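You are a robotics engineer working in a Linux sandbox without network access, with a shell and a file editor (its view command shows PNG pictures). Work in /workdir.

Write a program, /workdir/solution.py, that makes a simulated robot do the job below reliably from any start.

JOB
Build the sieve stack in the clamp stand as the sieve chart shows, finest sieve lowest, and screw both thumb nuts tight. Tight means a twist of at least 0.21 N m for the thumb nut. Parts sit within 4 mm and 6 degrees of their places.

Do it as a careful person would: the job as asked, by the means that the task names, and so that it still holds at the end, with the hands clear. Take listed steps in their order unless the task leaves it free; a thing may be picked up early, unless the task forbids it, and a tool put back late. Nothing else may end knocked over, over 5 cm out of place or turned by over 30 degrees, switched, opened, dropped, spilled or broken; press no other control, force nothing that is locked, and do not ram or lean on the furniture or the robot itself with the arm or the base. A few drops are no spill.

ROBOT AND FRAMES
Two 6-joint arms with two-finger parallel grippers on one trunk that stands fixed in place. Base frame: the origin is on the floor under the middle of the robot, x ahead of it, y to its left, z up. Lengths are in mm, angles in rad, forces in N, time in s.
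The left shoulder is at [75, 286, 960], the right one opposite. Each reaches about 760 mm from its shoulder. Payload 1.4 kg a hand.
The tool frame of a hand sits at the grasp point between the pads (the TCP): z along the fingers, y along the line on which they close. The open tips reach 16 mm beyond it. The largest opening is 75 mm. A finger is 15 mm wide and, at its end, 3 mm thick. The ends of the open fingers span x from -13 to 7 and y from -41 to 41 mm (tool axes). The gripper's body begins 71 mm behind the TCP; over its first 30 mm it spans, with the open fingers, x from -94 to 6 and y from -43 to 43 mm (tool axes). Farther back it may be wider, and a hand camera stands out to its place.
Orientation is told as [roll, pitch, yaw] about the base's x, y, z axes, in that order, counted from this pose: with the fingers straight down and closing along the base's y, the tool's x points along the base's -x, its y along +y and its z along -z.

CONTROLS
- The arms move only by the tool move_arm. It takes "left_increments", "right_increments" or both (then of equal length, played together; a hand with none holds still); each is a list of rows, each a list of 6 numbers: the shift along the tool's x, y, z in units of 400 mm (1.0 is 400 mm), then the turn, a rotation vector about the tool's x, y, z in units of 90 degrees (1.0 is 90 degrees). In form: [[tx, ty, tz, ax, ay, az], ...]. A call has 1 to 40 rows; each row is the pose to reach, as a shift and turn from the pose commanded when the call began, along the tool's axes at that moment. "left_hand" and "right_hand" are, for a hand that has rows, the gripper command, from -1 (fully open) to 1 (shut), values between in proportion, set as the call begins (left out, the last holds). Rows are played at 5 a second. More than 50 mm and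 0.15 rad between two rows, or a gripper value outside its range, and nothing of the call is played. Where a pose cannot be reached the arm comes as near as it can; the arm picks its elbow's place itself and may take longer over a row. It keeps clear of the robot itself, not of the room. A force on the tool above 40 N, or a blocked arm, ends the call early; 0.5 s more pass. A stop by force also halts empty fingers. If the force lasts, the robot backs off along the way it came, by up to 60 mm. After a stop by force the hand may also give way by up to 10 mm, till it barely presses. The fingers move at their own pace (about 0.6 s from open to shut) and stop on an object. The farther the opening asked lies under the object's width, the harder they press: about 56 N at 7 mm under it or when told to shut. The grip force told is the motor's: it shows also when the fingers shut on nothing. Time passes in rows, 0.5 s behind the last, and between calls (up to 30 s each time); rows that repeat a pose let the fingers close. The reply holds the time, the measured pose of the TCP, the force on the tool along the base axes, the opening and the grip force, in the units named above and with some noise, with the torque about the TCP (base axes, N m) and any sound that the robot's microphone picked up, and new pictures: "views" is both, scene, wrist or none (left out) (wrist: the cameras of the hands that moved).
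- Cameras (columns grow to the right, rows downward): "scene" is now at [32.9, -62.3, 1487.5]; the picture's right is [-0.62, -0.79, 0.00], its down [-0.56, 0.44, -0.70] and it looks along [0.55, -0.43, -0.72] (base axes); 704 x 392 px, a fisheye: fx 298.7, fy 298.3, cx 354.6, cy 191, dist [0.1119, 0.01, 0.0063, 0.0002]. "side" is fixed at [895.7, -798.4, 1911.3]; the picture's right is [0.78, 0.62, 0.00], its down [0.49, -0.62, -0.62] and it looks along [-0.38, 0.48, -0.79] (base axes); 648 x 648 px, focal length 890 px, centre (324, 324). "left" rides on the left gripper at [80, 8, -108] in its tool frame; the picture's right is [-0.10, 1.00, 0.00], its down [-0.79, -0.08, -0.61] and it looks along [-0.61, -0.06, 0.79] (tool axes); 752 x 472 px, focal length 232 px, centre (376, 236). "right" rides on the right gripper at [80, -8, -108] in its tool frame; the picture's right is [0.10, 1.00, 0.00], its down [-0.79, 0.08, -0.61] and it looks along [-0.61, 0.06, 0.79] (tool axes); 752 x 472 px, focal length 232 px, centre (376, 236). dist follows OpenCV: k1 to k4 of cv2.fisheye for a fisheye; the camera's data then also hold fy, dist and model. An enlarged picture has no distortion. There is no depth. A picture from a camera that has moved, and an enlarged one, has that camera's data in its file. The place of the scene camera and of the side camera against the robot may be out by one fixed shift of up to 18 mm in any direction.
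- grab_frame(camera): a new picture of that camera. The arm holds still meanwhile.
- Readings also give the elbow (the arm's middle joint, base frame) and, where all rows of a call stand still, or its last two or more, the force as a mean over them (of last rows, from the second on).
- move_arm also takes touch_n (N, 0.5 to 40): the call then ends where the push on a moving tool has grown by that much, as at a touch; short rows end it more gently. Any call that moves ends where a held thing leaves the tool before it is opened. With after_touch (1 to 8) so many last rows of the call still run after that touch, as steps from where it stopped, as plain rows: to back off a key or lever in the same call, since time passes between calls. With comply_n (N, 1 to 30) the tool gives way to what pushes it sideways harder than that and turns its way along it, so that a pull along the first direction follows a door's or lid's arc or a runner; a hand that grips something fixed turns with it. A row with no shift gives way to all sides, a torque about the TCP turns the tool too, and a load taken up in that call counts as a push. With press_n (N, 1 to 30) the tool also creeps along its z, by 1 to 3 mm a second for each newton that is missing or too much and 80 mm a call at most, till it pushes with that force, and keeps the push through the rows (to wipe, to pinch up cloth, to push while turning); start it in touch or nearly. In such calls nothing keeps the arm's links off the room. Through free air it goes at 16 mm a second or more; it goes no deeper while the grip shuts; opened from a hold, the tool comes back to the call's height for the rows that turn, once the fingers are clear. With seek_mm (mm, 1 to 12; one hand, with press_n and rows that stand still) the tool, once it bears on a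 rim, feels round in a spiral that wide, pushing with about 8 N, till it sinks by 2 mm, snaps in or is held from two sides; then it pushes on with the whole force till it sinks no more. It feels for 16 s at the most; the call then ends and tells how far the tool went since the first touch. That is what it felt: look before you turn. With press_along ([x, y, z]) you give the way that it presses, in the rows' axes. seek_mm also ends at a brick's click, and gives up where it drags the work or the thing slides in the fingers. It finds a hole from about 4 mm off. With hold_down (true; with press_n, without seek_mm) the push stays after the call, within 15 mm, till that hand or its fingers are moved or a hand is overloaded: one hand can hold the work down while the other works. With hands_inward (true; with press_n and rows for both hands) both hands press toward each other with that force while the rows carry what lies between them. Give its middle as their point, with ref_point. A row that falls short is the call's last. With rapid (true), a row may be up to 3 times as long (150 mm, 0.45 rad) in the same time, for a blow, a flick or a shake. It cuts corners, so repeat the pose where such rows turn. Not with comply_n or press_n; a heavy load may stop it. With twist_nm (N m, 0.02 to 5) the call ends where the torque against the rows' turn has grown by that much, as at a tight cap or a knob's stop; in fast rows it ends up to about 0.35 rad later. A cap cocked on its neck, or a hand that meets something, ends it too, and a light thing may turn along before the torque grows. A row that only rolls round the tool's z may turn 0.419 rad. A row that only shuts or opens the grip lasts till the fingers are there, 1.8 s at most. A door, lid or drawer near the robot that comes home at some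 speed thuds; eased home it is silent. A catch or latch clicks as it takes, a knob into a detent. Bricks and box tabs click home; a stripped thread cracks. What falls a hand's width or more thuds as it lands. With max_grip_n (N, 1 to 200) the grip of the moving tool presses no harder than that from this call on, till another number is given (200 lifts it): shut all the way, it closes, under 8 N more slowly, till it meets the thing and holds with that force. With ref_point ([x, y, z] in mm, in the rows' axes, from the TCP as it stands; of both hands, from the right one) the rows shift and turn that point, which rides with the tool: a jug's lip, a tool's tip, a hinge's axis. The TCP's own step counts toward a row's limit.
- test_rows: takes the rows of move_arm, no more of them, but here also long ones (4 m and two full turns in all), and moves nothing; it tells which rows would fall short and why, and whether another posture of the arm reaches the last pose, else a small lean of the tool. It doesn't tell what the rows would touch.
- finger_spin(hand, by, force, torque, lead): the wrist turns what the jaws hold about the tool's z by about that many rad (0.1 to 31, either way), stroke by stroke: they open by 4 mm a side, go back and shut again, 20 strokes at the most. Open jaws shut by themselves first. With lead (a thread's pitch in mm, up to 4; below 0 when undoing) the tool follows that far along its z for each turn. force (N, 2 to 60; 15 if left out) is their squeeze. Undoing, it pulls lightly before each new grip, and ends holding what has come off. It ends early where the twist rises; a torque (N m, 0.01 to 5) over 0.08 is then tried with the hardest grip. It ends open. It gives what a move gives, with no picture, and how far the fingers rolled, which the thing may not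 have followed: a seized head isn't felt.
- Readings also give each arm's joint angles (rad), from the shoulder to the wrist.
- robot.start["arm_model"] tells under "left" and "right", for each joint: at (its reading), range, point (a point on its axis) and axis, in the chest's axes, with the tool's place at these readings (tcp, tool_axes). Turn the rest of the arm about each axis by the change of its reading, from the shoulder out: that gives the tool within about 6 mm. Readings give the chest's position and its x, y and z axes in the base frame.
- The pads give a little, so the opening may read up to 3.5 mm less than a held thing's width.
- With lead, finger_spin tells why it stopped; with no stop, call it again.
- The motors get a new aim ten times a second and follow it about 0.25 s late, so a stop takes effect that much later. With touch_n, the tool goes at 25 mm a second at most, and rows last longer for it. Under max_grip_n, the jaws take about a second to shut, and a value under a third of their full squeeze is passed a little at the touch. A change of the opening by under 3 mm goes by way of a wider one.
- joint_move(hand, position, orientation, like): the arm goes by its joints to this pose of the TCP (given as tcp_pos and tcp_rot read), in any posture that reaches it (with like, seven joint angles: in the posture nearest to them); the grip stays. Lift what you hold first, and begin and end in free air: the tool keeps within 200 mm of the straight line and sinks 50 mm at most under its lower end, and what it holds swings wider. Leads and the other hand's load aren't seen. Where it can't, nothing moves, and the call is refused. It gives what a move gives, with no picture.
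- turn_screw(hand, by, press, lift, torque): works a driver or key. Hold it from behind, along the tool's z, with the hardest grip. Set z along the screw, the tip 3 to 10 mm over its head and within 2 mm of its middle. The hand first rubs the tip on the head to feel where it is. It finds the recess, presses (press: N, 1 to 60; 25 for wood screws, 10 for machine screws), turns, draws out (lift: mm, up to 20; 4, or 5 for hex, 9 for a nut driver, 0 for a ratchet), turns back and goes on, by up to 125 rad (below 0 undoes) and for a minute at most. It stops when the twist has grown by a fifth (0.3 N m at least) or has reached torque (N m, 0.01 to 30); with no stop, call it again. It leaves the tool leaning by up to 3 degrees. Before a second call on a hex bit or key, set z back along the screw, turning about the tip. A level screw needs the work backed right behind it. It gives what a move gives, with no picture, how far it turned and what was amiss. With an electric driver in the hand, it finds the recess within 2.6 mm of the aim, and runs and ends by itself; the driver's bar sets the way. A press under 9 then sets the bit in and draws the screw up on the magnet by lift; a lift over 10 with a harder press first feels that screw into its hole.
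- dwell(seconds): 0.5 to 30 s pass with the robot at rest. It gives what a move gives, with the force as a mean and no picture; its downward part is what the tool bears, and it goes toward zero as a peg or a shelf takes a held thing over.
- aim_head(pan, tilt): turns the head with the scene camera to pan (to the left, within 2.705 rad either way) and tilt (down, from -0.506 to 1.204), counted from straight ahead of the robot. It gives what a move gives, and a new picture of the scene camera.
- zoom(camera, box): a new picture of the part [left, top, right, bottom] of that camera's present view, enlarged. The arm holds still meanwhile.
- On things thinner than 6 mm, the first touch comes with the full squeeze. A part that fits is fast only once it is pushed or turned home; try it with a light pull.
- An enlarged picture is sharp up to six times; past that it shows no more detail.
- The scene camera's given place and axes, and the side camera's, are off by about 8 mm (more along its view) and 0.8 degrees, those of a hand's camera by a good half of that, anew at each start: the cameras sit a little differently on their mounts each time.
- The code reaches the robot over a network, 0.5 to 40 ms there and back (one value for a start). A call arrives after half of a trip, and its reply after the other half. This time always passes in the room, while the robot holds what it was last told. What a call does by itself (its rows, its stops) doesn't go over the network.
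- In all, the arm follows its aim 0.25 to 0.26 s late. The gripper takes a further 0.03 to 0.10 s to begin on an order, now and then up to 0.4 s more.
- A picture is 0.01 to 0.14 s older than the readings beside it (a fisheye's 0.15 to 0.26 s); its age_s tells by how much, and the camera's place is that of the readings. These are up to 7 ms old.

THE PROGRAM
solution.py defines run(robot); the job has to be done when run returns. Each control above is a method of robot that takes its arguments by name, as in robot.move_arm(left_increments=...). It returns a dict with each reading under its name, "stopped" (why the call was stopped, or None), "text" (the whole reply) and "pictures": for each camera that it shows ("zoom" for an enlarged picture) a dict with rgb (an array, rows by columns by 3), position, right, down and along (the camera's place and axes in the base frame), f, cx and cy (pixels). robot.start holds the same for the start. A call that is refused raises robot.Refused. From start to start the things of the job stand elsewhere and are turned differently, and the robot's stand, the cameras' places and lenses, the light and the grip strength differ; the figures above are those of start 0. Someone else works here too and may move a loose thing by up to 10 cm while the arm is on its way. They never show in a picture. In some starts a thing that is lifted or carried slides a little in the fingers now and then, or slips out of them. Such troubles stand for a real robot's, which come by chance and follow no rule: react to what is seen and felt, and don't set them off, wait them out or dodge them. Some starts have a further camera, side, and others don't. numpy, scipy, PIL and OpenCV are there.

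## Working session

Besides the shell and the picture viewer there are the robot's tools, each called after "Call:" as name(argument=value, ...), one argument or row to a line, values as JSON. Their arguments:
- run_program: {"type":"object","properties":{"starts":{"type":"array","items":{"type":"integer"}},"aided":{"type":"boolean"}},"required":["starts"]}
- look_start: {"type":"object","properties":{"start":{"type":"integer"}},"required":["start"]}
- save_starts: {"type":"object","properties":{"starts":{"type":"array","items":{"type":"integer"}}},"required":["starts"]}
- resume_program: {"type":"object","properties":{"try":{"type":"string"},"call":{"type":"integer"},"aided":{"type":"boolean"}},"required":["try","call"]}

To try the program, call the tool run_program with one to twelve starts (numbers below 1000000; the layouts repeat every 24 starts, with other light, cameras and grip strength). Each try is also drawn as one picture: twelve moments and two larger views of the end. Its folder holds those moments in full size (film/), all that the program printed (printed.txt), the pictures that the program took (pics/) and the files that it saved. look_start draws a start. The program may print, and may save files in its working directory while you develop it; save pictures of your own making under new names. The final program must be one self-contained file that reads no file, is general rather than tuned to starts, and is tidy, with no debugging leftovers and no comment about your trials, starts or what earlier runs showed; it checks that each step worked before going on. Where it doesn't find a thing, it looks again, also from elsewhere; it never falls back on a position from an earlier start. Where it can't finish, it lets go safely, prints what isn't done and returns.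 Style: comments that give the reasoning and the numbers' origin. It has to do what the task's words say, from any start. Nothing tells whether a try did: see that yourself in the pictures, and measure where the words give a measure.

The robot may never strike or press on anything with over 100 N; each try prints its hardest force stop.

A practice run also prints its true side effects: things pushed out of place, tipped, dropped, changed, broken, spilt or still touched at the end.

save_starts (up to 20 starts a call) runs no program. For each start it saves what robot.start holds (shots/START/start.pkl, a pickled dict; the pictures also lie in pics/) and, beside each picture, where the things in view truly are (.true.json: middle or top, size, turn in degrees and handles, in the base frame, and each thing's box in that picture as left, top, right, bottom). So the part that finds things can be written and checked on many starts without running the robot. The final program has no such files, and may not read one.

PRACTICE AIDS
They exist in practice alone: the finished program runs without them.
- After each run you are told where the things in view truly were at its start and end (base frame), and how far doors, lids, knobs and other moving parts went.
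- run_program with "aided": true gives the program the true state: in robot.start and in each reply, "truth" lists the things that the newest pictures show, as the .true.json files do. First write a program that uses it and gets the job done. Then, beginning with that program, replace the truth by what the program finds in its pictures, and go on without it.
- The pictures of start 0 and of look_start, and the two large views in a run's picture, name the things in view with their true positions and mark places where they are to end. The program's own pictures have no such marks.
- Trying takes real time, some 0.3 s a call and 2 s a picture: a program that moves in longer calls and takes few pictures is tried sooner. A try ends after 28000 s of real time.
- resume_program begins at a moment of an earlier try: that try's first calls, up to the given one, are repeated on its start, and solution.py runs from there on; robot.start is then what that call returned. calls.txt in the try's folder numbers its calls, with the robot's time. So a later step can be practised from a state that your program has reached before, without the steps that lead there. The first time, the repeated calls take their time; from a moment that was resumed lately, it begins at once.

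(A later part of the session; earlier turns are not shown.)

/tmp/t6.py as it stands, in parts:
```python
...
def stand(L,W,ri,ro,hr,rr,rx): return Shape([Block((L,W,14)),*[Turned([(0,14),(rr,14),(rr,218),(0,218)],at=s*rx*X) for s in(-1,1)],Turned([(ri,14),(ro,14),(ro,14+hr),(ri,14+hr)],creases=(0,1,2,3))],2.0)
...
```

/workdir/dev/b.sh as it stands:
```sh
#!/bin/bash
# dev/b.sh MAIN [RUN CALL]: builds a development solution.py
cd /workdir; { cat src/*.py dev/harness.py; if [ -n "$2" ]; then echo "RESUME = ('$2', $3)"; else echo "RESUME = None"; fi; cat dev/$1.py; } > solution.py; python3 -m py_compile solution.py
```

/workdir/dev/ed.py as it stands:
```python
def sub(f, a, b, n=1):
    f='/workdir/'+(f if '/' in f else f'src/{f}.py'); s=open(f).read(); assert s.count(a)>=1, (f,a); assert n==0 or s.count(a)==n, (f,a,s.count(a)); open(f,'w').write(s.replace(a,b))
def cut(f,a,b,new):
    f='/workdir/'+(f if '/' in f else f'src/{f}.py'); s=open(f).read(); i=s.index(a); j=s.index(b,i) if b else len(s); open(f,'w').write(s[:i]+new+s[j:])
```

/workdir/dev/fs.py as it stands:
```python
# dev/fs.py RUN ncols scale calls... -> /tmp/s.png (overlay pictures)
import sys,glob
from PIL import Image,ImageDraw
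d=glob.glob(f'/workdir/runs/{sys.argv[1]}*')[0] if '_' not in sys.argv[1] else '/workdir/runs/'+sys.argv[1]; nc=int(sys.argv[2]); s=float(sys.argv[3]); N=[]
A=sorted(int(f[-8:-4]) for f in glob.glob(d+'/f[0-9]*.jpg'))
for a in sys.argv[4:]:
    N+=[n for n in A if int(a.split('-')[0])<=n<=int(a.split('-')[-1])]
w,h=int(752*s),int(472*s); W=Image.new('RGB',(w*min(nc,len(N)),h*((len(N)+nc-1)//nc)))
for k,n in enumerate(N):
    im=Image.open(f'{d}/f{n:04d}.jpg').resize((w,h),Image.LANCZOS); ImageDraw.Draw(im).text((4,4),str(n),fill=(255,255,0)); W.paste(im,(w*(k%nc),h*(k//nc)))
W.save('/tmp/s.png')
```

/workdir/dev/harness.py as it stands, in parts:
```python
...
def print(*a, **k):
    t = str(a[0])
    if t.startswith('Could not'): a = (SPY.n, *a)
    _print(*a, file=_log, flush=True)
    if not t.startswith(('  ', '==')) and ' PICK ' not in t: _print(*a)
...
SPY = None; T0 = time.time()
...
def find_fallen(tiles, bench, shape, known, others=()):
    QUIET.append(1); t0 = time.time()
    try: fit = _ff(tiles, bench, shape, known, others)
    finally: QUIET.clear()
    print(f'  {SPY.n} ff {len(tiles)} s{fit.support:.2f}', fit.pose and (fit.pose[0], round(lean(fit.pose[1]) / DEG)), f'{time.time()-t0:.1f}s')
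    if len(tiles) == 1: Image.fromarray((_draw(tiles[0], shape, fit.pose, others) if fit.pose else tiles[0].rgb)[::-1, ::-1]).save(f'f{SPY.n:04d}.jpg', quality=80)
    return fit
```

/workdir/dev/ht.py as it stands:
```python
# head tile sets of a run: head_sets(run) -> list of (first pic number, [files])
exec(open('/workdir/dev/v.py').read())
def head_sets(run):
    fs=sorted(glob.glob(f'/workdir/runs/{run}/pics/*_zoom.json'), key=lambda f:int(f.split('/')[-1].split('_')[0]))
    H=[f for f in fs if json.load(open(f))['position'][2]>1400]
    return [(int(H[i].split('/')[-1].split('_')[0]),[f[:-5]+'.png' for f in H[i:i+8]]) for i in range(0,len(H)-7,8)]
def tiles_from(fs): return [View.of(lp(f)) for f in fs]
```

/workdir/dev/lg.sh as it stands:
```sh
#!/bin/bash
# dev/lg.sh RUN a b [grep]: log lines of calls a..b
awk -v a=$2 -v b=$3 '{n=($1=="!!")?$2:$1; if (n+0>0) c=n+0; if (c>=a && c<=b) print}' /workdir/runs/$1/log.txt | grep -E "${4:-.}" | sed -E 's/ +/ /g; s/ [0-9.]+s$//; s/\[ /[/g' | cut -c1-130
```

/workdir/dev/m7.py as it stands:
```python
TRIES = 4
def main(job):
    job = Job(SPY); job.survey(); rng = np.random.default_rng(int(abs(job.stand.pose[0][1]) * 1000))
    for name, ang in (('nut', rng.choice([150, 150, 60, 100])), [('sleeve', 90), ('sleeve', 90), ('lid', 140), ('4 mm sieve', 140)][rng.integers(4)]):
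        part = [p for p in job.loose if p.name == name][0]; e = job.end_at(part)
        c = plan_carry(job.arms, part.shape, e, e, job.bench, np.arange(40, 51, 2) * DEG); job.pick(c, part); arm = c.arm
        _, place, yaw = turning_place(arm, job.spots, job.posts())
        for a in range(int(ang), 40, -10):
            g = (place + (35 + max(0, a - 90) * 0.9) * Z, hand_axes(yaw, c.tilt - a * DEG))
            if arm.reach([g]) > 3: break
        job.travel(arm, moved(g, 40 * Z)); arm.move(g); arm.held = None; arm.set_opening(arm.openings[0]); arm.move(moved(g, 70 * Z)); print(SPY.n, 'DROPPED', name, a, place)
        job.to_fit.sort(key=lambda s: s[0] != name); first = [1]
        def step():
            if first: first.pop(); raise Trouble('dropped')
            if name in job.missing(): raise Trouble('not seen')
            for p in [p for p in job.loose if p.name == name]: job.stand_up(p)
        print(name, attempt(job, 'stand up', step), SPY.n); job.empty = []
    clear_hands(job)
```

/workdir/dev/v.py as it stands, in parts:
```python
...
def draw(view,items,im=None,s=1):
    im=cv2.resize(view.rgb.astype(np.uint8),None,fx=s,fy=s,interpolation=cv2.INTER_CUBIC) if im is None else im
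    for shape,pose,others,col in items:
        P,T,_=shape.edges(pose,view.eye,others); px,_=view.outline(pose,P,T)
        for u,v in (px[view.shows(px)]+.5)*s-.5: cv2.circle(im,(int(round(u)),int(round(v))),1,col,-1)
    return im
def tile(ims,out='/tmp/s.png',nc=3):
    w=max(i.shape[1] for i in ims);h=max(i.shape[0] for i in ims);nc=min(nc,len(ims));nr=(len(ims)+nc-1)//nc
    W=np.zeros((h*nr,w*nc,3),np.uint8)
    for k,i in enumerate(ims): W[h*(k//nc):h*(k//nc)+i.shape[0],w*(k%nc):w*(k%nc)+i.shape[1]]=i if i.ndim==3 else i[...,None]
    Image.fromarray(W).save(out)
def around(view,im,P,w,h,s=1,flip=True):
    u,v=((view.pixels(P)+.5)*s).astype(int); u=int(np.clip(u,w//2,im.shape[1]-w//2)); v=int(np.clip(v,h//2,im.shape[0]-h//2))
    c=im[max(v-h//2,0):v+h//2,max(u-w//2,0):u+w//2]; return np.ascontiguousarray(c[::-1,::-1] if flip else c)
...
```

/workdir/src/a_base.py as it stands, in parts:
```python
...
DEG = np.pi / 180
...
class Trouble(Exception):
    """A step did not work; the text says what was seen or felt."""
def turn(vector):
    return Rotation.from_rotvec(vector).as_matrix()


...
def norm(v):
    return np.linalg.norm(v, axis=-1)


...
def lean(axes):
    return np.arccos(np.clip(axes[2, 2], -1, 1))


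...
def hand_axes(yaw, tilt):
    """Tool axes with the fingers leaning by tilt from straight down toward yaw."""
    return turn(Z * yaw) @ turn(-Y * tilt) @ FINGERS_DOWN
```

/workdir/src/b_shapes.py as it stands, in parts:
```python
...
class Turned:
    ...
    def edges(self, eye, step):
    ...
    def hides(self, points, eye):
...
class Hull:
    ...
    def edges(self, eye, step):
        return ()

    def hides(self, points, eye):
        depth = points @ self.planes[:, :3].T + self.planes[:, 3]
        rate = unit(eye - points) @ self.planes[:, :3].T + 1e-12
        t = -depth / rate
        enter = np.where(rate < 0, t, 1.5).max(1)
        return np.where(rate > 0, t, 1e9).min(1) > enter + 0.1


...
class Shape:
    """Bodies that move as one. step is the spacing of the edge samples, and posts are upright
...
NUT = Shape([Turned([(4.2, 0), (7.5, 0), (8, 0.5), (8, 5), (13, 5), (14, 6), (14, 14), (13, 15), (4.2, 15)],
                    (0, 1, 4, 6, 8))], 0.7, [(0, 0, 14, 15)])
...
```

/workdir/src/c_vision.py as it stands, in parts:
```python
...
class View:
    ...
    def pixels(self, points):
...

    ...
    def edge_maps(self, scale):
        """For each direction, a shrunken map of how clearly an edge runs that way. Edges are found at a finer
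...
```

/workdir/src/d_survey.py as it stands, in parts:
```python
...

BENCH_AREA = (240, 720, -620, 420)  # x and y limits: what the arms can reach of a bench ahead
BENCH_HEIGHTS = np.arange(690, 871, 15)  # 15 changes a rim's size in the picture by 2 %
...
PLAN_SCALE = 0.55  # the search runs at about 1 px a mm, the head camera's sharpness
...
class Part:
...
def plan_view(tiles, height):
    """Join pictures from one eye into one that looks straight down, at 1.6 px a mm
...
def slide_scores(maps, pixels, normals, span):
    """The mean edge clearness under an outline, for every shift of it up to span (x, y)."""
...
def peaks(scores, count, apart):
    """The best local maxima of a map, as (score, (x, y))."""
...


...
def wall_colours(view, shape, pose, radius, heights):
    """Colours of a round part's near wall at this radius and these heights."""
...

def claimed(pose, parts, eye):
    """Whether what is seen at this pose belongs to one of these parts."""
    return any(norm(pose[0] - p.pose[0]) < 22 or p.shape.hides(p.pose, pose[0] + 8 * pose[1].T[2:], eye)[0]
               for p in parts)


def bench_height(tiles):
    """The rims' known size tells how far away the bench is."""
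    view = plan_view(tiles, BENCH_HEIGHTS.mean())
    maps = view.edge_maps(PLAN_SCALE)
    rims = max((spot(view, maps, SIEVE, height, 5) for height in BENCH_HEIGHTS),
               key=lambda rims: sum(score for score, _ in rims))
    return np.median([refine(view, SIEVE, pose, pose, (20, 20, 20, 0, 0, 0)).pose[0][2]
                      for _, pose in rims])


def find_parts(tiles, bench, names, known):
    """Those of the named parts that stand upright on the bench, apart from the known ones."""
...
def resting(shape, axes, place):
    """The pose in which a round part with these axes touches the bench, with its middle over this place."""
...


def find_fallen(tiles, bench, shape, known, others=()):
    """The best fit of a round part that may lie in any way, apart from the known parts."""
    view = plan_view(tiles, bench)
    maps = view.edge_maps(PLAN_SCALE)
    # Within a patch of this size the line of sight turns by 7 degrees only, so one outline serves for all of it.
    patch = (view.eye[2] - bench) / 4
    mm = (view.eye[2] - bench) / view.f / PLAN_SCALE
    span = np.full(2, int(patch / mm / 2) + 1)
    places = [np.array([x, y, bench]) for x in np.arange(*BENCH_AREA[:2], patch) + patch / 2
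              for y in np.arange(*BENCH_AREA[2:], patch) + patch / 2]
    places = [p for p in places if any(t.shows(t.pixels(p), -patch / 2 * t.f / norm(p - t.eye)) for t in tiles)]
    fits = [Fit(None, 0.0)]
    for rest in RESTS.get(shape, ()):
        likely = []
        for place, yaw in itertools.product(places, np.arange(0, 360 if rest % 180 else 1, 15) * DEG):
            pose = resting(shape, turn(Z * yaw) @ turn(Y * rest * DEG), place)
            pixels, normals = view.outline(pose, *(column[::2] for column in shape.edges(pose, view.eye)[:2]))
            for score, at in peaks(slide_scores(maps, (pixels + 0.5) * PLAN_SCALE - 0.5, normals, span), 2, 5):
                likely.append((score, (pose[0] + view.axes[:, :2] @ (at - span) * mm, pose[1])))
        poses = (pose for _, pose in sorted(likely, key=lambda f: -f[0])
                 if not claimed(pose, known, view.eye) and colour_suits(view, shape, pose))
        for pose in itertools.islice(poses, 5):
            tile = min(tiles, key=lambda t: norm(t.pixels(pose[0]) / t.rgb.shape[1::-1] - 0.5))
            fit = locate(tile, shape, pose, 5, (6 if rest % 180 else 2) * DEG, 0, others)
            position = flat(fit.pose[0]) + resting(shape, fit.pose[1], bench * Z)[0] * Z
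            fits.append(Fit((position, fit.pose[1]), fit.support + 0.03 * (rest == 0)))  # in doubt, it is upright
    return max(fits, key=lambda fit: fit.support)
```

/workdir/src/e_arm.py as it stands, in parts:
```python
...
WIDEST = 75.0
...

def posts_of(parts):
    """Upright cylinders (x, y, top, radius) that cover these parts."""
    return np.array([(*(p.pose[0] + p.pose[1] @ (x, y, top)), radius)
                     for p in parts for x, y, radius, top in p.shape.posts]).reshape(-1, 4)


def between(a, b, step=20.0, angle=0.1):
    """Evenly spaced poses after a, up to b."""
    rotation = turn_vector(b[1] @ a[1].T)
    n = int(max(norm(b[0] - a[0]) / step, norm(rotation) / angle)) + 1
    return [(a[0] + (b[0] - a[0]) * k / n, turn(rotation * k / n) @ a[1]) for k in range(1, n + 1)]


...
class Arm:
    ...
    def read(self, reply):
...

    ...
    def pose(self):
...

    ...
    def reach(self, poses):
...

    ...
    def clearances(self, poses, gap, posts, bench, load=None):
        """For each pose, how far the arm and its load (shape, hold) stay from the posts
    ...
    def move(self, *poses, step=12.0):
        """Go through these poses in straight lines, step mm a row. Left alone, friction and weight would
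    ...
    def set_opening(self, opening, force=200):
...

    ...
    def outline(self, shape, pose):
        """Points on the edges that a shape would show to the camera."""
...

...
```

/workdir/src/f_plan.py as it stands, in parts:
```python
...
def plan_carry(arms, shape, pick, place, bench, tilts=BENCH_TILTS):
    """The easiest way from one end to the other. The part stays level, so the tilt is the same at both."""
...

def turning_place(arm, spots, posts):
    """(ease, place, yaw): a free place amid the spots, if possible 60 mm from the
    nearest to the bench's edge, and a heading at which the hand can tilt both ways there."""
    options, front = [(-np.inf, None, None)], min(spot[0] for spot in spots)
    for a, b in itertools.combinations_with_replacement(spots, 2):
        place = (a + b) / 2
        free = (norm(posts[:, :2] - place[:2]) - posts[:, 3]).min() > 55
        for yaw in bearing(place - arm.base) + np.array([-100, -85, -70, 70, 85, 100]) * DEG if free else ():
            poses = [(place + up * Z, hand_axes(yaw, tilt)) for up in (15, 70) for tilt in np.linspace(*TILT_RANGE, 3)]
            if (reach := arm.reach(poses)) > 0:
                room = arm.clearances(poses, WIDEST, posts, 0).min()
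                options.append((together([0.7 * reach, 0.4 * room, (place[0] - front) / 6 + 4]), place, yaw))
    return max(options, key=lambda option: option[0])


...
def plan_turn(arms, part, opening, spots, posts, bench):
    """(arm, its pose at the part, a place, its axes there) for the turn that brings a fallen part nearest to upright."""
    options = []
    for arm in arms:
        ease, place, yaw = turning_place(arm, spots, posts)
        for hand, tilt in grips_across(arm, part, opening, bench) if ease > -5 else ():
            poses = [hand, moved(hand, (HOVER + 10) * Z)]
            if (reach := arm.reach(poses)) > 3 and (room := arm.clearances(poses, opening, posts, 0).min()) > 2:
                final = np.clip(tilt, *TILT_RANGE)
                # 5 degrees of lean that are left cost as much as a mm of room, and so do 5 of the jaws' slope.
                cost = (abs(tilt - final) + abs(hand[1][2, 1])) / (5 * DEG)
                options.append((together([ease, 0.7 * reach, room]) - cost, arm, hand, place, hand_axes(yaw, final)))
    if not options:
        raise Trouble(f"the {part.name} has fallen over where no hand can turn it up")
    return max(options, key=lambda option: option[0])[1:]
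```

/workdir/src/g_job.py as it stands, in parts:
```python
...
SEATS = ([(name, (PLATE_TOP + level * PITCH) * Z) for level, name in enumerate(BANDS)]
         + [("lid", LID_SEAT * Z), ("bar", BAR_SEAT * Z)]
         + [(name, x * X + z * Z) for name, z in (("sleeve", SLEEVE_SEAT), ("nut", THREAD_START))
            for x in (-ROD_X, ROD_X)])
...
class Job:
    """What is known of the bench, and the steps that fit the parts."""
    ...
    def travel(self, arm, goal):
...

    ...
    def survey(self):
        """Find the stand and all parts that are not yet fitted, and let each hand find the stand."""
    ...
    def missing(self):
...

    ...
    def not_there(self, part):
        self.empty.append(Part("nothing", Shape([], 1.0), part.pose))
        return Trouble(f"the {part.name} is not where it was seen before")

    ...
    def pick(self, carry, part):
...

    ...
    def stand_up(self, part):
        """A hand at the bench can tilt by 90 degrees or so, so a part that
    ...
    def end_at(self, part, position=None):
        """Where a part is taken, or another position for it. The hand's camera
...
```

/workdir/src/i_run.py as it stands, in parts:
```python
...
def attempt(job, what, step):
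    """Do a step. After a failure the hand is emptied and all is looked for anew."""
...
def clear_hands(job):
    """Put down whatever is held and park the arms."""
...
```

Call:
run_program(
  starts=[192,193,195,198,200,204],
  aided=true,
)

```text
start 192: the program ran to its end; ended at 374 s after 120 calls; force stops 0; side effects: none; picture: runs/042_start192/film.png
truly, at the start (base frame, mm): sieve pan middle [571.0, 13.0, 790.0], turned -97.0 degrees; test sieve middle [424.0, 1.0, 790.0], turned -14.0 degrees; test sieve middle [468.0, -374.0, 790.0], turned -65.0 degrees; test sieve middle [527.0, 103.0, 790.0], turned -38.0 degrees; test sieve middle [457.0, -93.0, 790.0], turned -123.0 degrees; test sieve middle [560.0, -290.0, 790.0], turned -87.0 degrees; test sieve middle [417.0, 94.0, 790.0], turned -76.0 degrees; sieve lid middle [449.0, -494.0, 786.0], turned 25.0 degrees; clamp bar middle [396.0, -223.0, 781.0], turned -85.0 degrees; spacer sleeve middle [403.0, -387.0, 783.0], turned -10.0 degrees; spacer sleeve middle [494.0, -4.0, 783.0], turned -66.0 degrees; thumb nut middle [491.0, -290.0, 782.0], turned -104.0 degrees; thumb nut middle [598.0, -370.0, 782.0], turned -17.0 degrees; clamp stand middle [565.0, -140.0, 898.0], turned -90.0 degrees
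truly, at the end (base frame, mm): sieve pan middle [571.0, 13.0, 790.0], turned -97.0 degrees; test sieve middle [424.0, 1.0, 790.0], turned -14.0 degrees; test sieve middle [468.0, -374.0, 790.0], turned -65.0 degrees; test sieve middle [527.0, 103.0, 790.0], turned -38.0 degrees; test sieve middle [459.0, -89.0, 790.0], turned -122.0 degrees; test sieve middle [560.0, -290.0, 790.0], turned -87.0 degrees; test sieve middle [417.0, 94.0, 790.0], turned -76.0 degrees; sieve lid middle [415.0, -588.0, 786.0], turned 22.0 degrees; clamp bar middle [396.0, -223.0, 781.0], turned -85.0 degrees; spacer sleeve middle [403.0, -387.0, 783.0], turned -10.0 degrees; spacer sleeve middle [494.0, -4.0, 783.0], turned -66.0 degrees; thumb nut middle [485.0, -332.0, 782.0], turned 40.0 degrees; thumb nut middle [598.0, -370.0, 782.0], turned -17.0 degrees; sieve chart middle [695.0, -256.0, 803.0], turned -89.0 degrees; soil probe middle [760.0, -400.0, 785.0], turned 0.0 degrees; clamp stand middle [565.0, -140.0, 898.0], turned -90.0 degrees
truly, parts that move: low spot switch turns from -18 (shut) to 18 (open) degrees: 18 at the start, 18 to 18 on the way, 18 at the end; light bar switch turns from -18 (shut) to 18 (open) degrees: 18 at the start, 18 to 18 on the way, 18 at the end; high spot switch turns from -18 (shut) to 18 (open) degrees: 18 at the start, 18 to 18 on the way, 18 at the end
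39 DROPPED nut 100 [ 465.4 -251.4  793.1]
39 Could not stand up: dropped.
64 Could not stand up: the nut has fallen over where no hand can turn it up.
89 Could not stand up: the nut has fallen over where no hand can turn it up.
114 Could not stand up: the nut has fallen over where no hand can turn it up.
nut False 114
^^^^^^^^^^^^^^^^^^^^^^^^^^^^^^^^^^^^
  File "solution.py", line 2109, in main
    c = plan_carry(job.arms, part.shape, e, e, job.bench, np.arange(40, 51, 2) * DEG); job.pick(c, part); arm = c.arm
                                                                                       ~~~~~~~~^^^^^^^^^
  File "solution.py", line 2055, in g
    r = f(s, *a, **k)
  File "solution.py", line 1450, in pick
    self.take(carry.arm, part, grip_on(part.shape, carry.tilt), approach, GRIPS[part.shape][:2])
    ~~~~~~~~~^^^^^^^^^^^^^^^^^^^^^^^^^^^^^^^^^^^^^^^^^^^^^^^^^^^^^^^^^^^^^^^^^^^^^^^^^^^^^^^^^^^
  File "solution.py", line 1469, in take
    self.sight_part(arm, part, 7)
    ~~~~~~~~~~~~~~~^^^^^^^^^^^^^^
  File "solution.py", line 1368, in sight_part
    raise self.not_there(part) if reach > 12 else Trouble(f"the {part.name} has got out of sight")
<run_path>.Trouble: the lid has got out of sight

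calls 120 t 373.5 wall 589 {'move_arm': (53, 181), 'aim_head': (4, 12), 'zoom': (63, 116)}

start 193: the program ran to its end; ended at 288 s after 111 calls; force stops 0; side effects: none; picture: runs/042_start193/film.png
truly, at the start (base frame, mm): sieve pan middle [481.0, 47.0, 790.0], turned 166.0 degrees; test sieve middle [371.0, 44.0, 790.0], turned -99.0 degrees; test sieve middle [491.0, -449.0, 790.0], turned 13.0 degrees; test sieve middle [473.0, 148.0, 790.0], turned -100.0 degrees; test sieve middle [372.0, -36.0, 790.0], turned -94.0 degrees; test sieve middle [503.0, -340.0, 790.0], turned 129.0 degrees; test sieve middle [367.0, 131.0, 790.0], turned -73.0 degrees; sieve lid middle [384.0, -302.0, 786.0], turned 134.0 degrees; clamp bar middle [362.0, -163.0, 781.0], turned -90.0 degrees; spacer sleeve middle [448.0, -73.0, 783.0], turned -90.0 degrees; spacer sleeve middle [430.0, -121.0, 783.0], turned -134.0 degrees; thumb nut middle [362.0, -393.0, 782.0], turned 28.0 degrees; thumb nut middle [412.0, -173.0, 782.0], turned 162.0 degrees; clamp stand middle [515.0, -90.0, 898.0], turned -90.0 degrees; sieve chart middle [640.0, -215.0, 803.0], turned -90.0 degrees
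truly, at the end (base frame, mm): sieve pan middle [481.0, 47.0, 790.0], turned 166.0 degrees; test sieve middle [384.0, 43.0, 790.0], turned -109.0 degrees; test sieve middle [491.0, -449.0, 790.0], turned 13.0 degrees; test sieve middle [473.0, 148.0, 790.0], turned -100.0 degrees; test sieve middle [372.0, -36.0, 790.0], turned -94.0 degrees; test sieve middle [503.0, -340.0, 790.0], turned 129.0 degrees; test sieve middle [366.0, 178.0, 790.0], turned -99.0 degrees; sieve lid middle [384.0, -302.0, 786.0], turned 134.0 degrees; clamp bar middle [362.0, -163.0, 781.0], turned -90.0 degrees; spacer sleeve middle [448.0, -73.0, 783.0], turned -90.0 degrees; spacer sleeve middle [430.0, -121.0, 783.0], turned -134.0 degrees; thumb nut middle [363.0, -379.0, 782.0], turned -41.0 degrees; thumb nut middle [412.0, -173.0, 782.0], turned 162.0 degrees
truly, parts that move: low spot switch turns from -18 (shut) to 18 (open) degrees: 18 at the start, 18 to 18 on the way, 18 at the end
42 DROPPED nut 60 [ 365.9 -383.4  781.9]
42 Could not stand up: dropped.
nut True 67
87 DROPPED 4 mm sieve 90 [373.3 140.  781.9]
87 Could not stand up: dropped.
4 mm sieve True 109
calls 111 t 287.9 wall 443 {'move_arm': (57, 155), 'aim_head': (3, 7), 'zoom': (51, 85)}

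start 195: the program ran to its end; ended at 98 s after 37 calls; force stops 0; side effects: sieve nut1 is still touched; picture: runs/042_start195/film.png
truly, at the start (base frame, mm): sieve pan middle [489.0, 188.0, 790.0], turned -10.0 degrees; test sieve middle [383.0, 203.0, 790.0], turned 162.0 degrees; test sieve middle [487.0, -175.0, 790.0], turned -88.0 degrees; test sieve middle [473.0, 277.0, 790.0], turned -176.0 degrees; test sieve middle [335.0, 112.0, 790.0], turned -86.0 degrees; test sieve middle [467.0, -78.0, 790.0], turned -88.0 degrees; test sieve middle [378.0, 295.0, 790.0], turned 129.0 degrees; sieve lid middle [362.0, -254.0, 786.0], turned -122.0 degrees; clamp bar middle [310.0, -65.0, 781.0], turned 93.0 degrees; spacer sleeve middle [378.0, -3.0, 783.0], turned 175.0 degrees; spacer sleeve middle [376.0, 45.0, 783.0], turned 30.0 degrees; thumb nut middle [487.0, -274.0, 782.0], turned 20.0 degrees; thumb nut middle [357.0, -178.0, 782.0], turned 4.0 degrees; clamp stand middle [465.0, 60.0, 898.0], turned -90.0 degrees; sieve chart middle [577.0, -25.0, 803.0], turned -89.0 degrees
truly, at the end (base frame, mm): sieve pan middle [489.0, 188.0, 790.0], turned -10.0 degrees; test sieve middle [383.0, 203.0, 790.0], turned 162.0 degrees; test sieve middle [487.0, -175.0, 790.0], turned -88.0 degrees; test sieve middle [473.0, 277.0, 790.0], turned -176.0 degrees; test sieve middle [335.0, 112.0, 790.0], turned -86.0 degrees; test sieve middle [467.0, -78.0, 790.0], turned -88.0 degrees; test sieve middle [378.0, 295.0, 790.0], turned 129.0 degrees; sieve lid middle [362.0, -254.0, 786.0], turned -122.0 degrees; clamp bar middle [310.0, -65.0, 781.0], turned 93.0 degrees; spacer sleeve middle [378.0, -3.0, 783.0], turned 175.0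 degrees; spacer sleeve middle [376.0, 45.0, 783.0], turned 30.0 degrees; thumb nut middle [487.0, -274.0, 782.0], turned 20.0 degrees; thumb nut middle [355.0, -176.0, 838.0], turned 4.0 degrees; clamp stand middle [465.0, 60.0, 898.0], turned -90.0 degrees; sieve chart middle [577.0, -25.0, 803.0], turned -89.0 degrees; soil probe middle [660.0, -200.0, 785.0], turned 0.0 degrees
truly, parts that move: low spot switch turns from -18 (shut) to 18 (open) degrees: 18 at the start, 18 to 18 on the way, 18 at the end
Traceback (most recent call last):
  File "solution.py", line 2084, in run
    main(load(f'/workdir/runs/{RESUME[0]}/state{RESUME[1]:04d}.pkl') if RESUME else None)
    ~~~~^^^^^^^^^^^^^^^^^^^^^^^^^^^^^^^^^^^^^^^^^^^^^^^^^^^^^^^^^^^^^^^^^^^^^^^^^^^^^^^^^
  File "solution.py", line 2112, in main
    g = (place + (35 + max(0, a - 90) * 0.9) * Z, hand_axes(yaw, c.tilt - a * DEG))
         ~~~~~~^~~~~~~~~~~~~~~~~~~~~~~~~~~~~~~~~
TypeError: unsupported operand type(s) for +: 'NoneType' and 'float'

calls 37 t 98.1 wall 168 {'move_arm': (17, 36), 'aim_head': (1, 4), 'zoom': (19, 36)}

start 198: the program ran to its end; ended at 87 s after 34 calls; force stops 0; side effects: sieve nut1 is still touched; picture: runs/042_start198/film.png
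truly, at the start (base frame, mm): sieve pan middle [587.0, 48.0, 790.0], turned -69.0 degrees; test sieve middle [459.0, 46.0, 790.0], turned -88.0 degrees; test sieve middle [585.0, -386.0, 790.0], turned 114.0 degrees; test sieve middle [563.0, 140.0, 790.0], turned -71.0 degrees; test sieve middle [453.0, -53.0, 790.0], turned -100.0 degrees; test sieve middle [563.0, -218.0, 790.0], turned -89.0 degrees; test sieve middle [467.0, 129.0, 790.0], turned 81.0 degrees; sieve lid middle [478.0, -453.0, 786.0], turned 150.0 degrees; clamp bar middle [411.0, -184.0, 781.0], turned -81.0 degrees; spacer sleeve middle [480.0, -114.0, 783.0], turned 171.0 degrees; spacer sleeve middle [473.0, -352.0, 783.0], turned 108.0 degrees; thumb nut middle [577.0, -313.0, 782.0], turned -26.0 degrees; thumb nut middle [474.0, -163.0, 782.0], turned -82.0 degrees; clamp stand middle [565.0, -90.0, 898.0], turned -90.0 degrees
truly, at the end (base frame, mm): sieve pan middle [587.0, 48.0, 790.0], turned -69.0 degrees; test sieve middle [459.0, 46.0, 790.0], turned -88.0 degrees; test sieve middle [585.0, -386.0, 790.0], turned 114.0 degrees; test sieve middle [563.0, 140.0, 790.0], turned -71.0 degrees; test sieve middle [453.0, -53.0, 790.0], turned -100.0 degrees; test sieve middle [563.0, -218.0, 790.0], turned -89.0 degrees; test sieve middle [467.0, 129.0, 790.0], turned 81.0 degrees; sieve lid middle [478.0, -453.0, 786.0], turned 150.0 degrees; clamp bar middle [411.0, -184.0, 781.0], turned -81.0 degrees; spacer sleeve middle [480.0, -114.0, 783.0], turned 171.0 degrees; spacer sleeve middle [473.0, -352.0, 783.0], turned 108.0 degrees; thumb nut middle [577.0, -313.0, 782.0], turned -26.0 degrees; thumb nut middle [472.0, -165.0, 836.0], turned -83.0 degrees; clamp stand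 middle [565.0, -90.0, 898.0], turned -90.0 degrees; sieve chart middle [690.0, -215.0, 803.0], turned -90.0 degrees; low spot switch middle [830.0, -149.0, 840.0], turned to 18.0 degrees (shut -18.0, open 18.0)
truly, parts that move: low spot switch turns from -18 (shut) to 18 (open) degrees: 18 at the start, 18 to 18 on the way, 18 at the end
Traceback (most recent call last):
  File "solution.py", line 2084, in run
    main(load(f'/workdir/runs/{RESUME[0]}/state{RESUME[1]:04d}.pkl') if RESUME else None)
    ~~~~^^^^^^^^^^^^^^^^^^^^^^^^^^^^^^^^^^^^^^^^^^^^^^^^^^^^^^^^^^^^^^^^^^^^^^^^^^^^^^^^^
  File "solution.py", line 2114, in main
    job.travel(arm, moved(g, 40 * Z)); arm.move(g); arm.held = None; arm.set_opening(arm.openings[0]); arm.move(moved(g, 70 * Z)); print(SPY.n, 'DROPPED', name, a, place)
    ~~~~~~~~~~^^^^^^^^^^^^^^^^^^^^^^^
  File "solution.py", line 1220, in travel
    arm.move(*arm.route(goal, self.posts(), self.bench or 0), step=25)
              ~~~~~~~~~^^^^^^^^^^^^^^^^^^^^^^^^^^^^^^^^^^^^^
  File "solution.py", line 971, in route
    raise Trouble(f"the {self.name} arm has no free way")
<run_path>.Trouble: the right arm has no free way

calls 34 t 86.7 wall 158 {'move_arm': (14, 31), 'aim_head': (1, 5), 'zoom': (19, 37)}

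start 200: the program ran to its end; ended at 545 s after 204 calls; force stops 0; side effects: none; picture: runs/042_start200/film.png
truly, at the start (base frame, mm): sieve pan middle [560.0, 35.0, 790.0], turned -84.0 degrees; test sieve middle [388.0, 47.0, 790.0], turned -97.0 degrees; test sieve middle [398.0, -360.0, 790.0], turned 124.0 degrees; test sieve middle [523.0, 121.0, 790.0], turned 101.0 degrees; test sieve middle [410.0, -36.0, 790.0], turned -98.0 degrees; test sieve middle [508.0, -215.0, 790.0], turned 163.0 degrees; test sieve middle [380.0, 138.0, 790.0], turned -80.0 degrees; sieve lid middle [417.0, -264.0, 786.0], turned -160.0 degrees; clamp bar middle [342.0, -223.0, 781.0], turned -87.0 degrees; spacer sleeve middle [429.0, -140.0, 783.0], turned -123.0 degrees; spacer sleeve middle [459.0, 42.0, 783.0], turned 54.0 degrees; thumb nut middle [531.0, -328.0, 782.0], turned -40.0 degrees; thumb nut middle [490.0, -428.0, 782.0], turned -129.0 degrees; clamp stand middle [515.0, -90.0, 898.0], turned -90.0 degrees; sieve chart middle [634.0, -219.0, 803.0], turned -94.0 degrees
truly, at the end (base frame, mm): sieve pan middle [560.0, 35.0, 790.0], turned -84.0 degrees; test sieve middle [388.0, 47.0, 790.0], turned -97.0 degrees; test sieve middle [398.0, -360.0, 790.0], turned 124.0 degrees; test sieve middle [523.0, 121.0, 790.0], turned 101.0 degrees; test sieve middle [410.0, -36.0, 790.0], turned -98.0 degrees; test sieve middle [508.0, -215.0, 790.0], turned 163.0 degrees; test sieve middle [383.0, 136.0, 790.0], turned -2.0 degrees; sieve lid middle [417.0, -264.0, 786.0], turned -160.0 degrees; clamp bar middle [342.0, -223.0, 781.0], turned -87.0 degrees; spacer sleeve middle [429.0, -140.0, 783.0], turned -123.0 degrees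; spacer sleeve middle [459.0, 42.0, 783.0], turned 54.0 degrees; thumb nut middle [503.0, -264.0, 789.0], turned 172.0 degrees; thumb nut middle [491.0, -430.0, 782.0], turned -130.0 degrees
truly, parts that move: low spot switch turns from -18 (shut) to 18 (open) degrees: 18 at the start, 18 to 18 on the way, 18 at the end; high spot switch turns from -18 (shut) to 18 (open) degrees: 18 at the start, 18 to 18 on the way, 18 at the end; light bar switch turns from -18 (shut) to 18 (open) degrees: 18 at the start, 18 to 18 on the way, 18 at the end
39 DROPPED nut 90 [ 515.5 -315.2  782.6]
39 Could not stand up: dropped.
77 Could not stand up: the nut is not where it was seen before.
114 Could not stand up: the nut is not where it was seen before.
150 Could not stand up: the nut is not where it was seen before.
nut False 150
168 DROPPED 4 mm sieve 110 [393.1 146.1 782.6]
168 Could not stand up: dropped.
4 mm sieve True 202
calls 204 t 544.7 wall 784 {'move_arm': (79, 237), 'aim_head': (5, 17), 'zoom': (119, 162), 'dwell': (1, 1)}

start 204: the program ran to its end; ended at 87 s after 39 calls; force stops 0; side effects: sieve nut0 is still touched; picture: runs/042_start204/film.png
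truly, at the start (base frame, mm): sieve pan middle [612.0, 142.0, 790.0], turned 13.0 degrees; test sieve middle [434.0, 155.0, 790.0], turned 7.0 degrees; test sieve middle [620.0, -215.0, 790.0], turned -90.0 degrees; test sieve middle [613.0, 230.0, 790.0], turned -71.0 degrees; test sieve middle [482.0, 56.0, 790.0], turned -77.0 degrees; test sieve middle [612.0, -139.0, 790.0], turned -95.0 degrees; test sieve middle [523.0, 216.0, 790.0], turned -6.0 degrees; sieve lid middle [489.0, -216.0, 786.0], turned -81.0 degrees; clamp bar middle [501.0, -71.0, 781.0], turned -58.0 degrees; spacer sleeve middle [416.0, -137.0, 783.0], turned 138.0 degrees; spacer sleeve middle [540.0, 133.0, 783.0], turned -2.0 degrees; thumb nut middle [557.0, -237.0, 782.0], turned -125.0 degrees; thumb nut middle [542.0, -318.0, 782.0], turned -118.0 degrees; clamp stand middle [615.0, 10.0, 898.0], turned -90.0 degrees
truly, at the end (base frame, mm): sieve pan middle [612.0, 142.0, 790.0], turned 13.0 degrees; test sieve middle [434.0, 155.0, 790.0], turned 7.0 degrees; test sieve middle [620.0, -215.0, 790.0], turned -90.0 degrees; test sieve middle [613.0, 230.0, 790.0], turned -71.0 degrees; test sieve middle [482.0, 56.0, 790.0], turned -77.0 degrees; test sieve middle [612.0, -139.0, 790.0], turned -95.0 degrees; test sieve middle [523.0, 216.0, 790.0], turned -6.0 degrees; sieve lid middle [489.0, -216.0, 786.0], turned -81.0 degrees; clamp bar middle [501.0, -71.0, 781.0], turned -58.0 degrees; spacer sleeve middle [416.0, -137.0, 783.0], turned 138.0 degrees; spacer sleeve middle [540.0, 133.0, 783.0], turned -2.0 degrees; thumb nut middle [554.0, -237.0, 835.0], turned -126.0 degrees; thumb nut middle [542.0, -318.0, 782.0], turned -118.0 degrees; sieve chart middle [731.0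, -127.0, 803.0], turned -90.0 degrees; clamp stand middle [615.0, 10.0, 898.0], turned -90.0 degrees; soil probe middle [810.0, -250.0, 785.0], turned 0.0 degrees
truly, parts that move: low spot switch turns from -18 (shut) to 18 (open) degrees: 18 at the start, 18 to 18 on the way, 18 at the end
Traceback (most recent call last):
  File "solution.py", line 2084, in run
    main(load(f'/workdir/runs/{RESUME[0]}/state{RESUME[1]:04d}.pkl') if RESUME else None)
    ~~~~^^^^^^^^^^^^^^^^^^^^^^^^^^^^^^^^^^^^^^^^^^^^^^^^^^^^^^^^^^^^^^^^^^^^^^^^^^^^^^^^^
  File "solution.py", line 2112, in main
    g = (place + (35 + max(0, a - 90) * 0.9) * Z, hand_axes(yaw, c.tilt - a * DEG))
         ~~~~~~^~~~~~~~~~~~~~~~~~~~~~~~~~~~~~~~~
TypeError: unsupported operand type(s) for +: 'NoneType' and 'float'

calls 39 t 87.2 wall 151 {'move_arm': (17, 33), 'aim_head': (1, 4), 'zoom': (21, 38)}
```

```bash
cd /workdir; for r in 192 193 200; do dev/lg.sh 042_start$r 38 204 "ff|FALLEN|REST|TURN|survey" | head -13 | sed 's/array//g'; echo; done; python3 dev/fs.py 042_start200 3 0.45 77 114 150
```

```text
 58 survey 13 of 13 bench 793.1 [558.5 -141.8 793.1]
 61 ff 1 s0.74 (([591.3, -373.1, 793.2]), 0)
 61 REST nut [591.3 -373.1 793.2] lean 0 az 79 ([598.0, -370.0, 782.0], 0)
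 64 ff 1 s0.69 (([477.3, -334.2, 808.3]), 179)
 64 REST nut [477.3 -334.2 808.3] lean 179 az -124 ([485.0, -332.0, 782.0], 180)
 83 survey 13 of 13 bench 793.1 [558.5 -141.8 793.1]
 86 ff 1 s0.73 (([590.6, -371.8, 793.2]), 0)
 86 REST nut [590.6 -371.8 793.2] lean 0 az 69 ([598.0, -370.0, 782.0], 0)
 89 ff 1 s0.68 (([476.8, -333. , 808.3]), 179)
 89 REST nut [476.8 -333. 808.3] lean 179 az -119 ([485.0, -332.0, 782.0], 180)
 108 survey 13 of 13 bench 793.1 [558.5 -141.8 793.1]
 111 ff 1 s0.76 (([591. , -369.1, 793.2]), 1)
 111 REST nut [591. -369.1 793.2] lean 1 az 96 ([598.0, -370.0, 782.0], 0)

 held gap 26.4 hold [10.2 -0. 18.4] offset [-1.8 -7. -16.1] skew [-0.4 -2.3 -1.5]
 61 survey 13 of 13 bench 781.9 [520.3 -82.7 781.9]
 64 ff 1 s0.67 (([367.4, -356.6, 782.1]), 2)
 64 REST nut [367.4 -356.6 782.1] lean 2 az -49 ([363.0, -379.0, 782.0], 0)
 67 ff 1 s0.61 (([412.8, -157.6, 781.9]), 0)
 67 REST nut [412.8 -157.6 781.9] lean 0 az -54 ([412.0, -173.0, 782.0], 0)
 held gap 36.2 hold [19.4 -0. 21.5] offset [-9.2 -18. 2.5] skew [2.2 2.4 -2.6]
 105 survey 13 of 13 bench 781.9 [520.3 -82.7 781.9]
 109 ff 1 s0.63 (([378.4, 200.4, 783.2]), 3)
 109 REST 4 mm sieve [378.4 200.4 783.2] lean 3 az -70 ([366.0, 178.0, 790.0], 0)

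 70 ff 8 s0.56 (([371.6, 157. , 787.1]), 38)
 70 ff 4 s0.44 (([394.1, 120.7, 788.1]), 44)
 70 ff 4 s0.54 (([539.3, -199.5, 796.6]), 90)
 70 FALLEN? [(([508.1, -423.3, 782.6]), 0, 0.62), (([371.6, 157. , 787.1]), 38, 0.56)]
 70 survey 13 of 13 bench 782.6 [529.2 -82.7 782.6]
 73 ff 1 s0.69 (([511.5, -425.6, 782.6]), 0)
 73 REST nut [511.5 -425.6 782.6] lean 0 az -176 ([491.0, -430.0, 782.0], 0)
 77 ff 1 s0.37 (([382.4, 164.2, 787.2]), 39)
 107 ff 8 s0.55 (([421.7, 133.4, 796.2]), 87)
 107 ff 4 s0.42 (([381.6, 124.1, 788.5]), 46)
 107 ff 4 s0.52 (([549.9, -220.6, 787.5]), 41)
 107 FALLEN? [(([508.1, -423.3, 782.6]), 0, 0.61), (([421.7, 133.4, 796.2]), 87, 0.55)]
 107 survey 13 of 13 bench 782.6 [529.2 -82.7 782.6]
```

View /tmp/s.png

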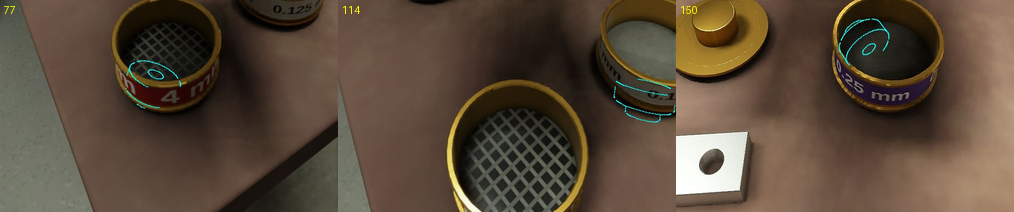

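```bash
cd /workdir; cat > /tmp/e.py <<'E'
exec(open('/workdir/dev/ed.py').read())
s=open('/workdir/src/e_arm.py').read(); i=s.index('def posts_of'); j=s.index('def between'); P=s[i:j]; open('/workdir/src/e_arm.py','w').write(s[:i]+s[j:])
cut('d_survey','def claimed','def bench_height',P+'''def claimed(pose, parts, eye):
    """Whether what is seen at this pose lies in or behind one of these parts."""
    posts, middle = posts_of(parts), pose[0] + 8 * pose[1].T[2:]
    return ((norm(posts[:, :2] - middle[:, :2]) < posts[:, 3] + 6).any()
            or any(p.shape.hides(p.pose, middle, eye)[0] for p in parts))


''')
sub('g_job','Part("nothing", Shape([], 1.0), part.pose)','Part("nothing", Shape([], 1.0, [(0, 0, 12, 8)]), part.pose)')
sub('d_survey','(240, 720, -620, 420)','(230, 760, -660, 450)')
sub('f_plan','.min() > 55','.min() > 35')
sub('f_plan','''            if (reach := arm.reach(poses)) > 0:
                room = arm.clearances(poses, WIDEST, posts, 0).min()
''','''            if (reach := arm.reach(poses)) > 5 and (room := arm.clearances(poses, opening, posts, 0).min()) > 5:
''')
sub('f_plan','turning_place(arm, spots, posts)','turning_place(arm, opening, spots, posts)',2)
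sub('f_plan','if ease > -5 else ()','if place is not None else ()')
E
python3 /tmp/e.py; cat > /tmp/t1.py <<'E'
exec(open('/workdir/dev/ht.py').read())
_loc=locate; LOG=[]
def locate(*a): f=_loc(*a); LOG.append((round(lean(a[2][1])/DEG),f,a[0])); return f
S=head_sets('042_start200'); bench=bench_height(tiles_from(S[0][1])); T=tiles_from(S[1][1])
K=find_parts(T,bench,['stand'],[]); K+=find_parts(T,bench,[n for n,_ in SEATS],K); print(len(K))
f=find_fallen(T,bench,NUT,K); print([(l,round(float(f.support),2),f.pose[0][:2].round().tolist()) for l,f,v in LOG if f.support>.35])
P=np.array([517,-257,797.]); v=min(T,key=lambda t:norm(t.pixels(P)-352)); tile([around(v,draw(v,[(NUT,f.pose,[],(0,255,255))],s=2),P,300,240,2,False)])
E
export OMP_NUM_THREADS=1 OPENBLAS_NUM_THREADS=1; python3 /tmp/t1.py
```

```text
13
[]
```

View /tmp/s.png

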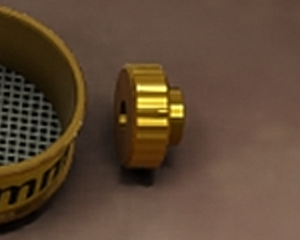

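```bash
cd /workdir; cat >> /tmp/t1.py <<'E'
view=plan_view(T,bench); maps=view.edge_maps(PLAN_SCALE); ims=[]
for yaw in (75,90,105):
    pose=resting(NUT,turn(Z*yaw*DEG)@turn(Y*90*DEG),np.array([517,-257,bench]))
    px,nr=view.outline(pose,*(c[::2] for c in NUT.edges(pose,view.eye)[:2]))
    f=_loc(v,NUT,pose,12,6*DEG)
    print(yaw,len(px),[(round(float(s),2),(a-80).tolist()) for s,a in peaks(slide_scores(maps,(px+.5)*PLAN_SCALE-.5,nr,np.array([80,80])),4,5)],f.support,f.pose[0],claimed(f.pose,K,view.eye),np.median(wall_colours(view,NUT,f.pose,14,(8,10,12)),0))
print([(p.name,p.pose[0][:2].round().tolist(),round(p.support,2)) for p in K if norm(p.pose[0]-P)<90])
E
export OMP_NUM_THREADS=1 OPENBLAS_NUM_THREADS=1; python3 /tmp/t1.py
```

```text
13
[]
75 141 [(0.42, [-38, -7]), (0.38, [-33, 6]), (0.35, [-60, -12]), (0.34, [0, 0])] 0.6842499272843673 [ 517.66 -264.8   796.68] False [134.53  97.89  20.01]
90 139 [(0.46, [-39, -8]), (0.39, [-36, 6]), (0.39, [-23, -12]), (0.33, [-59, -7])] 0.677997304200383 [ 518.33 -265.04  796.12] False [136.41  99.54  20.83]
105 137 [(0.5, [-37, -8]), (0.41, [-23, -15]), (0.23, [0, -73]), (0.22, [-8, -72])] 0.31149766064312856 [ 521.22 -263.53  797.59] False [136.11  98.79  21.19]
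[('2 mm sieve', [524.0, -208.0], np.float64(0.72)), ('lid', [432.0, -258.0], np.float64(0.67))]
```

```bash
cd /workdir; python3 - <<'E'
exec(open('/workdir/dev/ed.py').read())
sub('d_survey','else 1, 15) * DEG','else 1, 10) * DEG')
sub('d_survey','normals, span), 2, 5):','normals, span), 6, 8):')
sub('d_survey','islice(poses, 5)','islice(poses, 7)')
open('/workdir/dev/m7.py','w').write('''TRIES = 4
def main(job):
    job = Job(SPY); job.survey(); rng = np.random.default_rng(int(abs(job.stand.pose[0][1]) * 1000))
    for name, ang in (('nut', 130), [('sleeve', 90), ('sleeve', 90), ('lid', 130)][rng.integers(3)]):
      try:
        part = [p for p in job.loose if p.name == name][0]; e = job.end_at(part)
        arm, (ease, place, yaw) = max(((a, turning_place(a, 50, job.spots, job.posts(part))) for a in job.arms if a.side * part.pose[0][1] > -60), key=lambda x: x[1][0])
        c = plan_carry([arm], part.shape, e, e, job.bench, np.arange(40, 51, 2) * DEG); job.pick(c, part)
        job.travel(arm, (place + 70 * Z, hand_axes(yaw, -37 * DEG)))
        for a in range(int(ang), 40, -10):
            g = (place + (28 + max(0, a - 85) * 1.8) * Z, hand_axes(yaw, c.tilt - a * DEG))
            if arm.reach([g]) > 3 and arm.clearances([g], 50, job.posts(), 0)[0] > 8: break
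        arm.move(g); arm.held = None; arm.set_opening(arm.openings[0]); arm.move((place + 110 * Z, hand_axes(yaw, -20 * DEG))); print(SPY.n, 'DROPPED', name, a, place)
        job.to_fit.sort(key=lambda s: s[0] != name); first = [1]
        def step():
            if first: first.pop(); raise Trouble('dropped')
            if name in job.missing(): raise Trouble('not seen')
            for p in [p for p in job.loose if p.name == name]: job.stand_up(p)
        print(name, attempt(job, 'stand up', step), SPY.n); job.empty = []
      except Exception as e: print('skip', name, repr(e)[:80]); clear_hands(job)
    clear_hands(job)
''')
E
export OMP_NUM_THREADS=1 OPENBLAS_NUM_THREADS=1; time python3 /tmp/t1.py | head -2; dev/b.sh m7
```

```text
13
[(0, 0.4, [522.0, -254.0]), (42, 0.58, [652.0, -197.0]), (42, 0.57, [658.0, -197.0]), (42, 0.39, [527.0, -257.0]), (42, 0.4, [520.0, -252.0]), (42, 0.42, [519.0, -256.0]), (42, 0.42, [526.0, -257.0]), (42, 0.4, [519.0, -250.0]), (90, 0.68, [518.0, -265.0]), (90, 0.43, [520.0, -247.0]), (90, 0.63, [516.0, -264.0]), (90, 0.45, [521.0, -246.0]), (90, 0.68, [518.0, -265.0]), (90, 0.47, [517.0, -246.0]), (90, 0.46, [642.0, -195.0])]
real	0m14.627s
user	0m14.677s
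sys	0m0.357s
```

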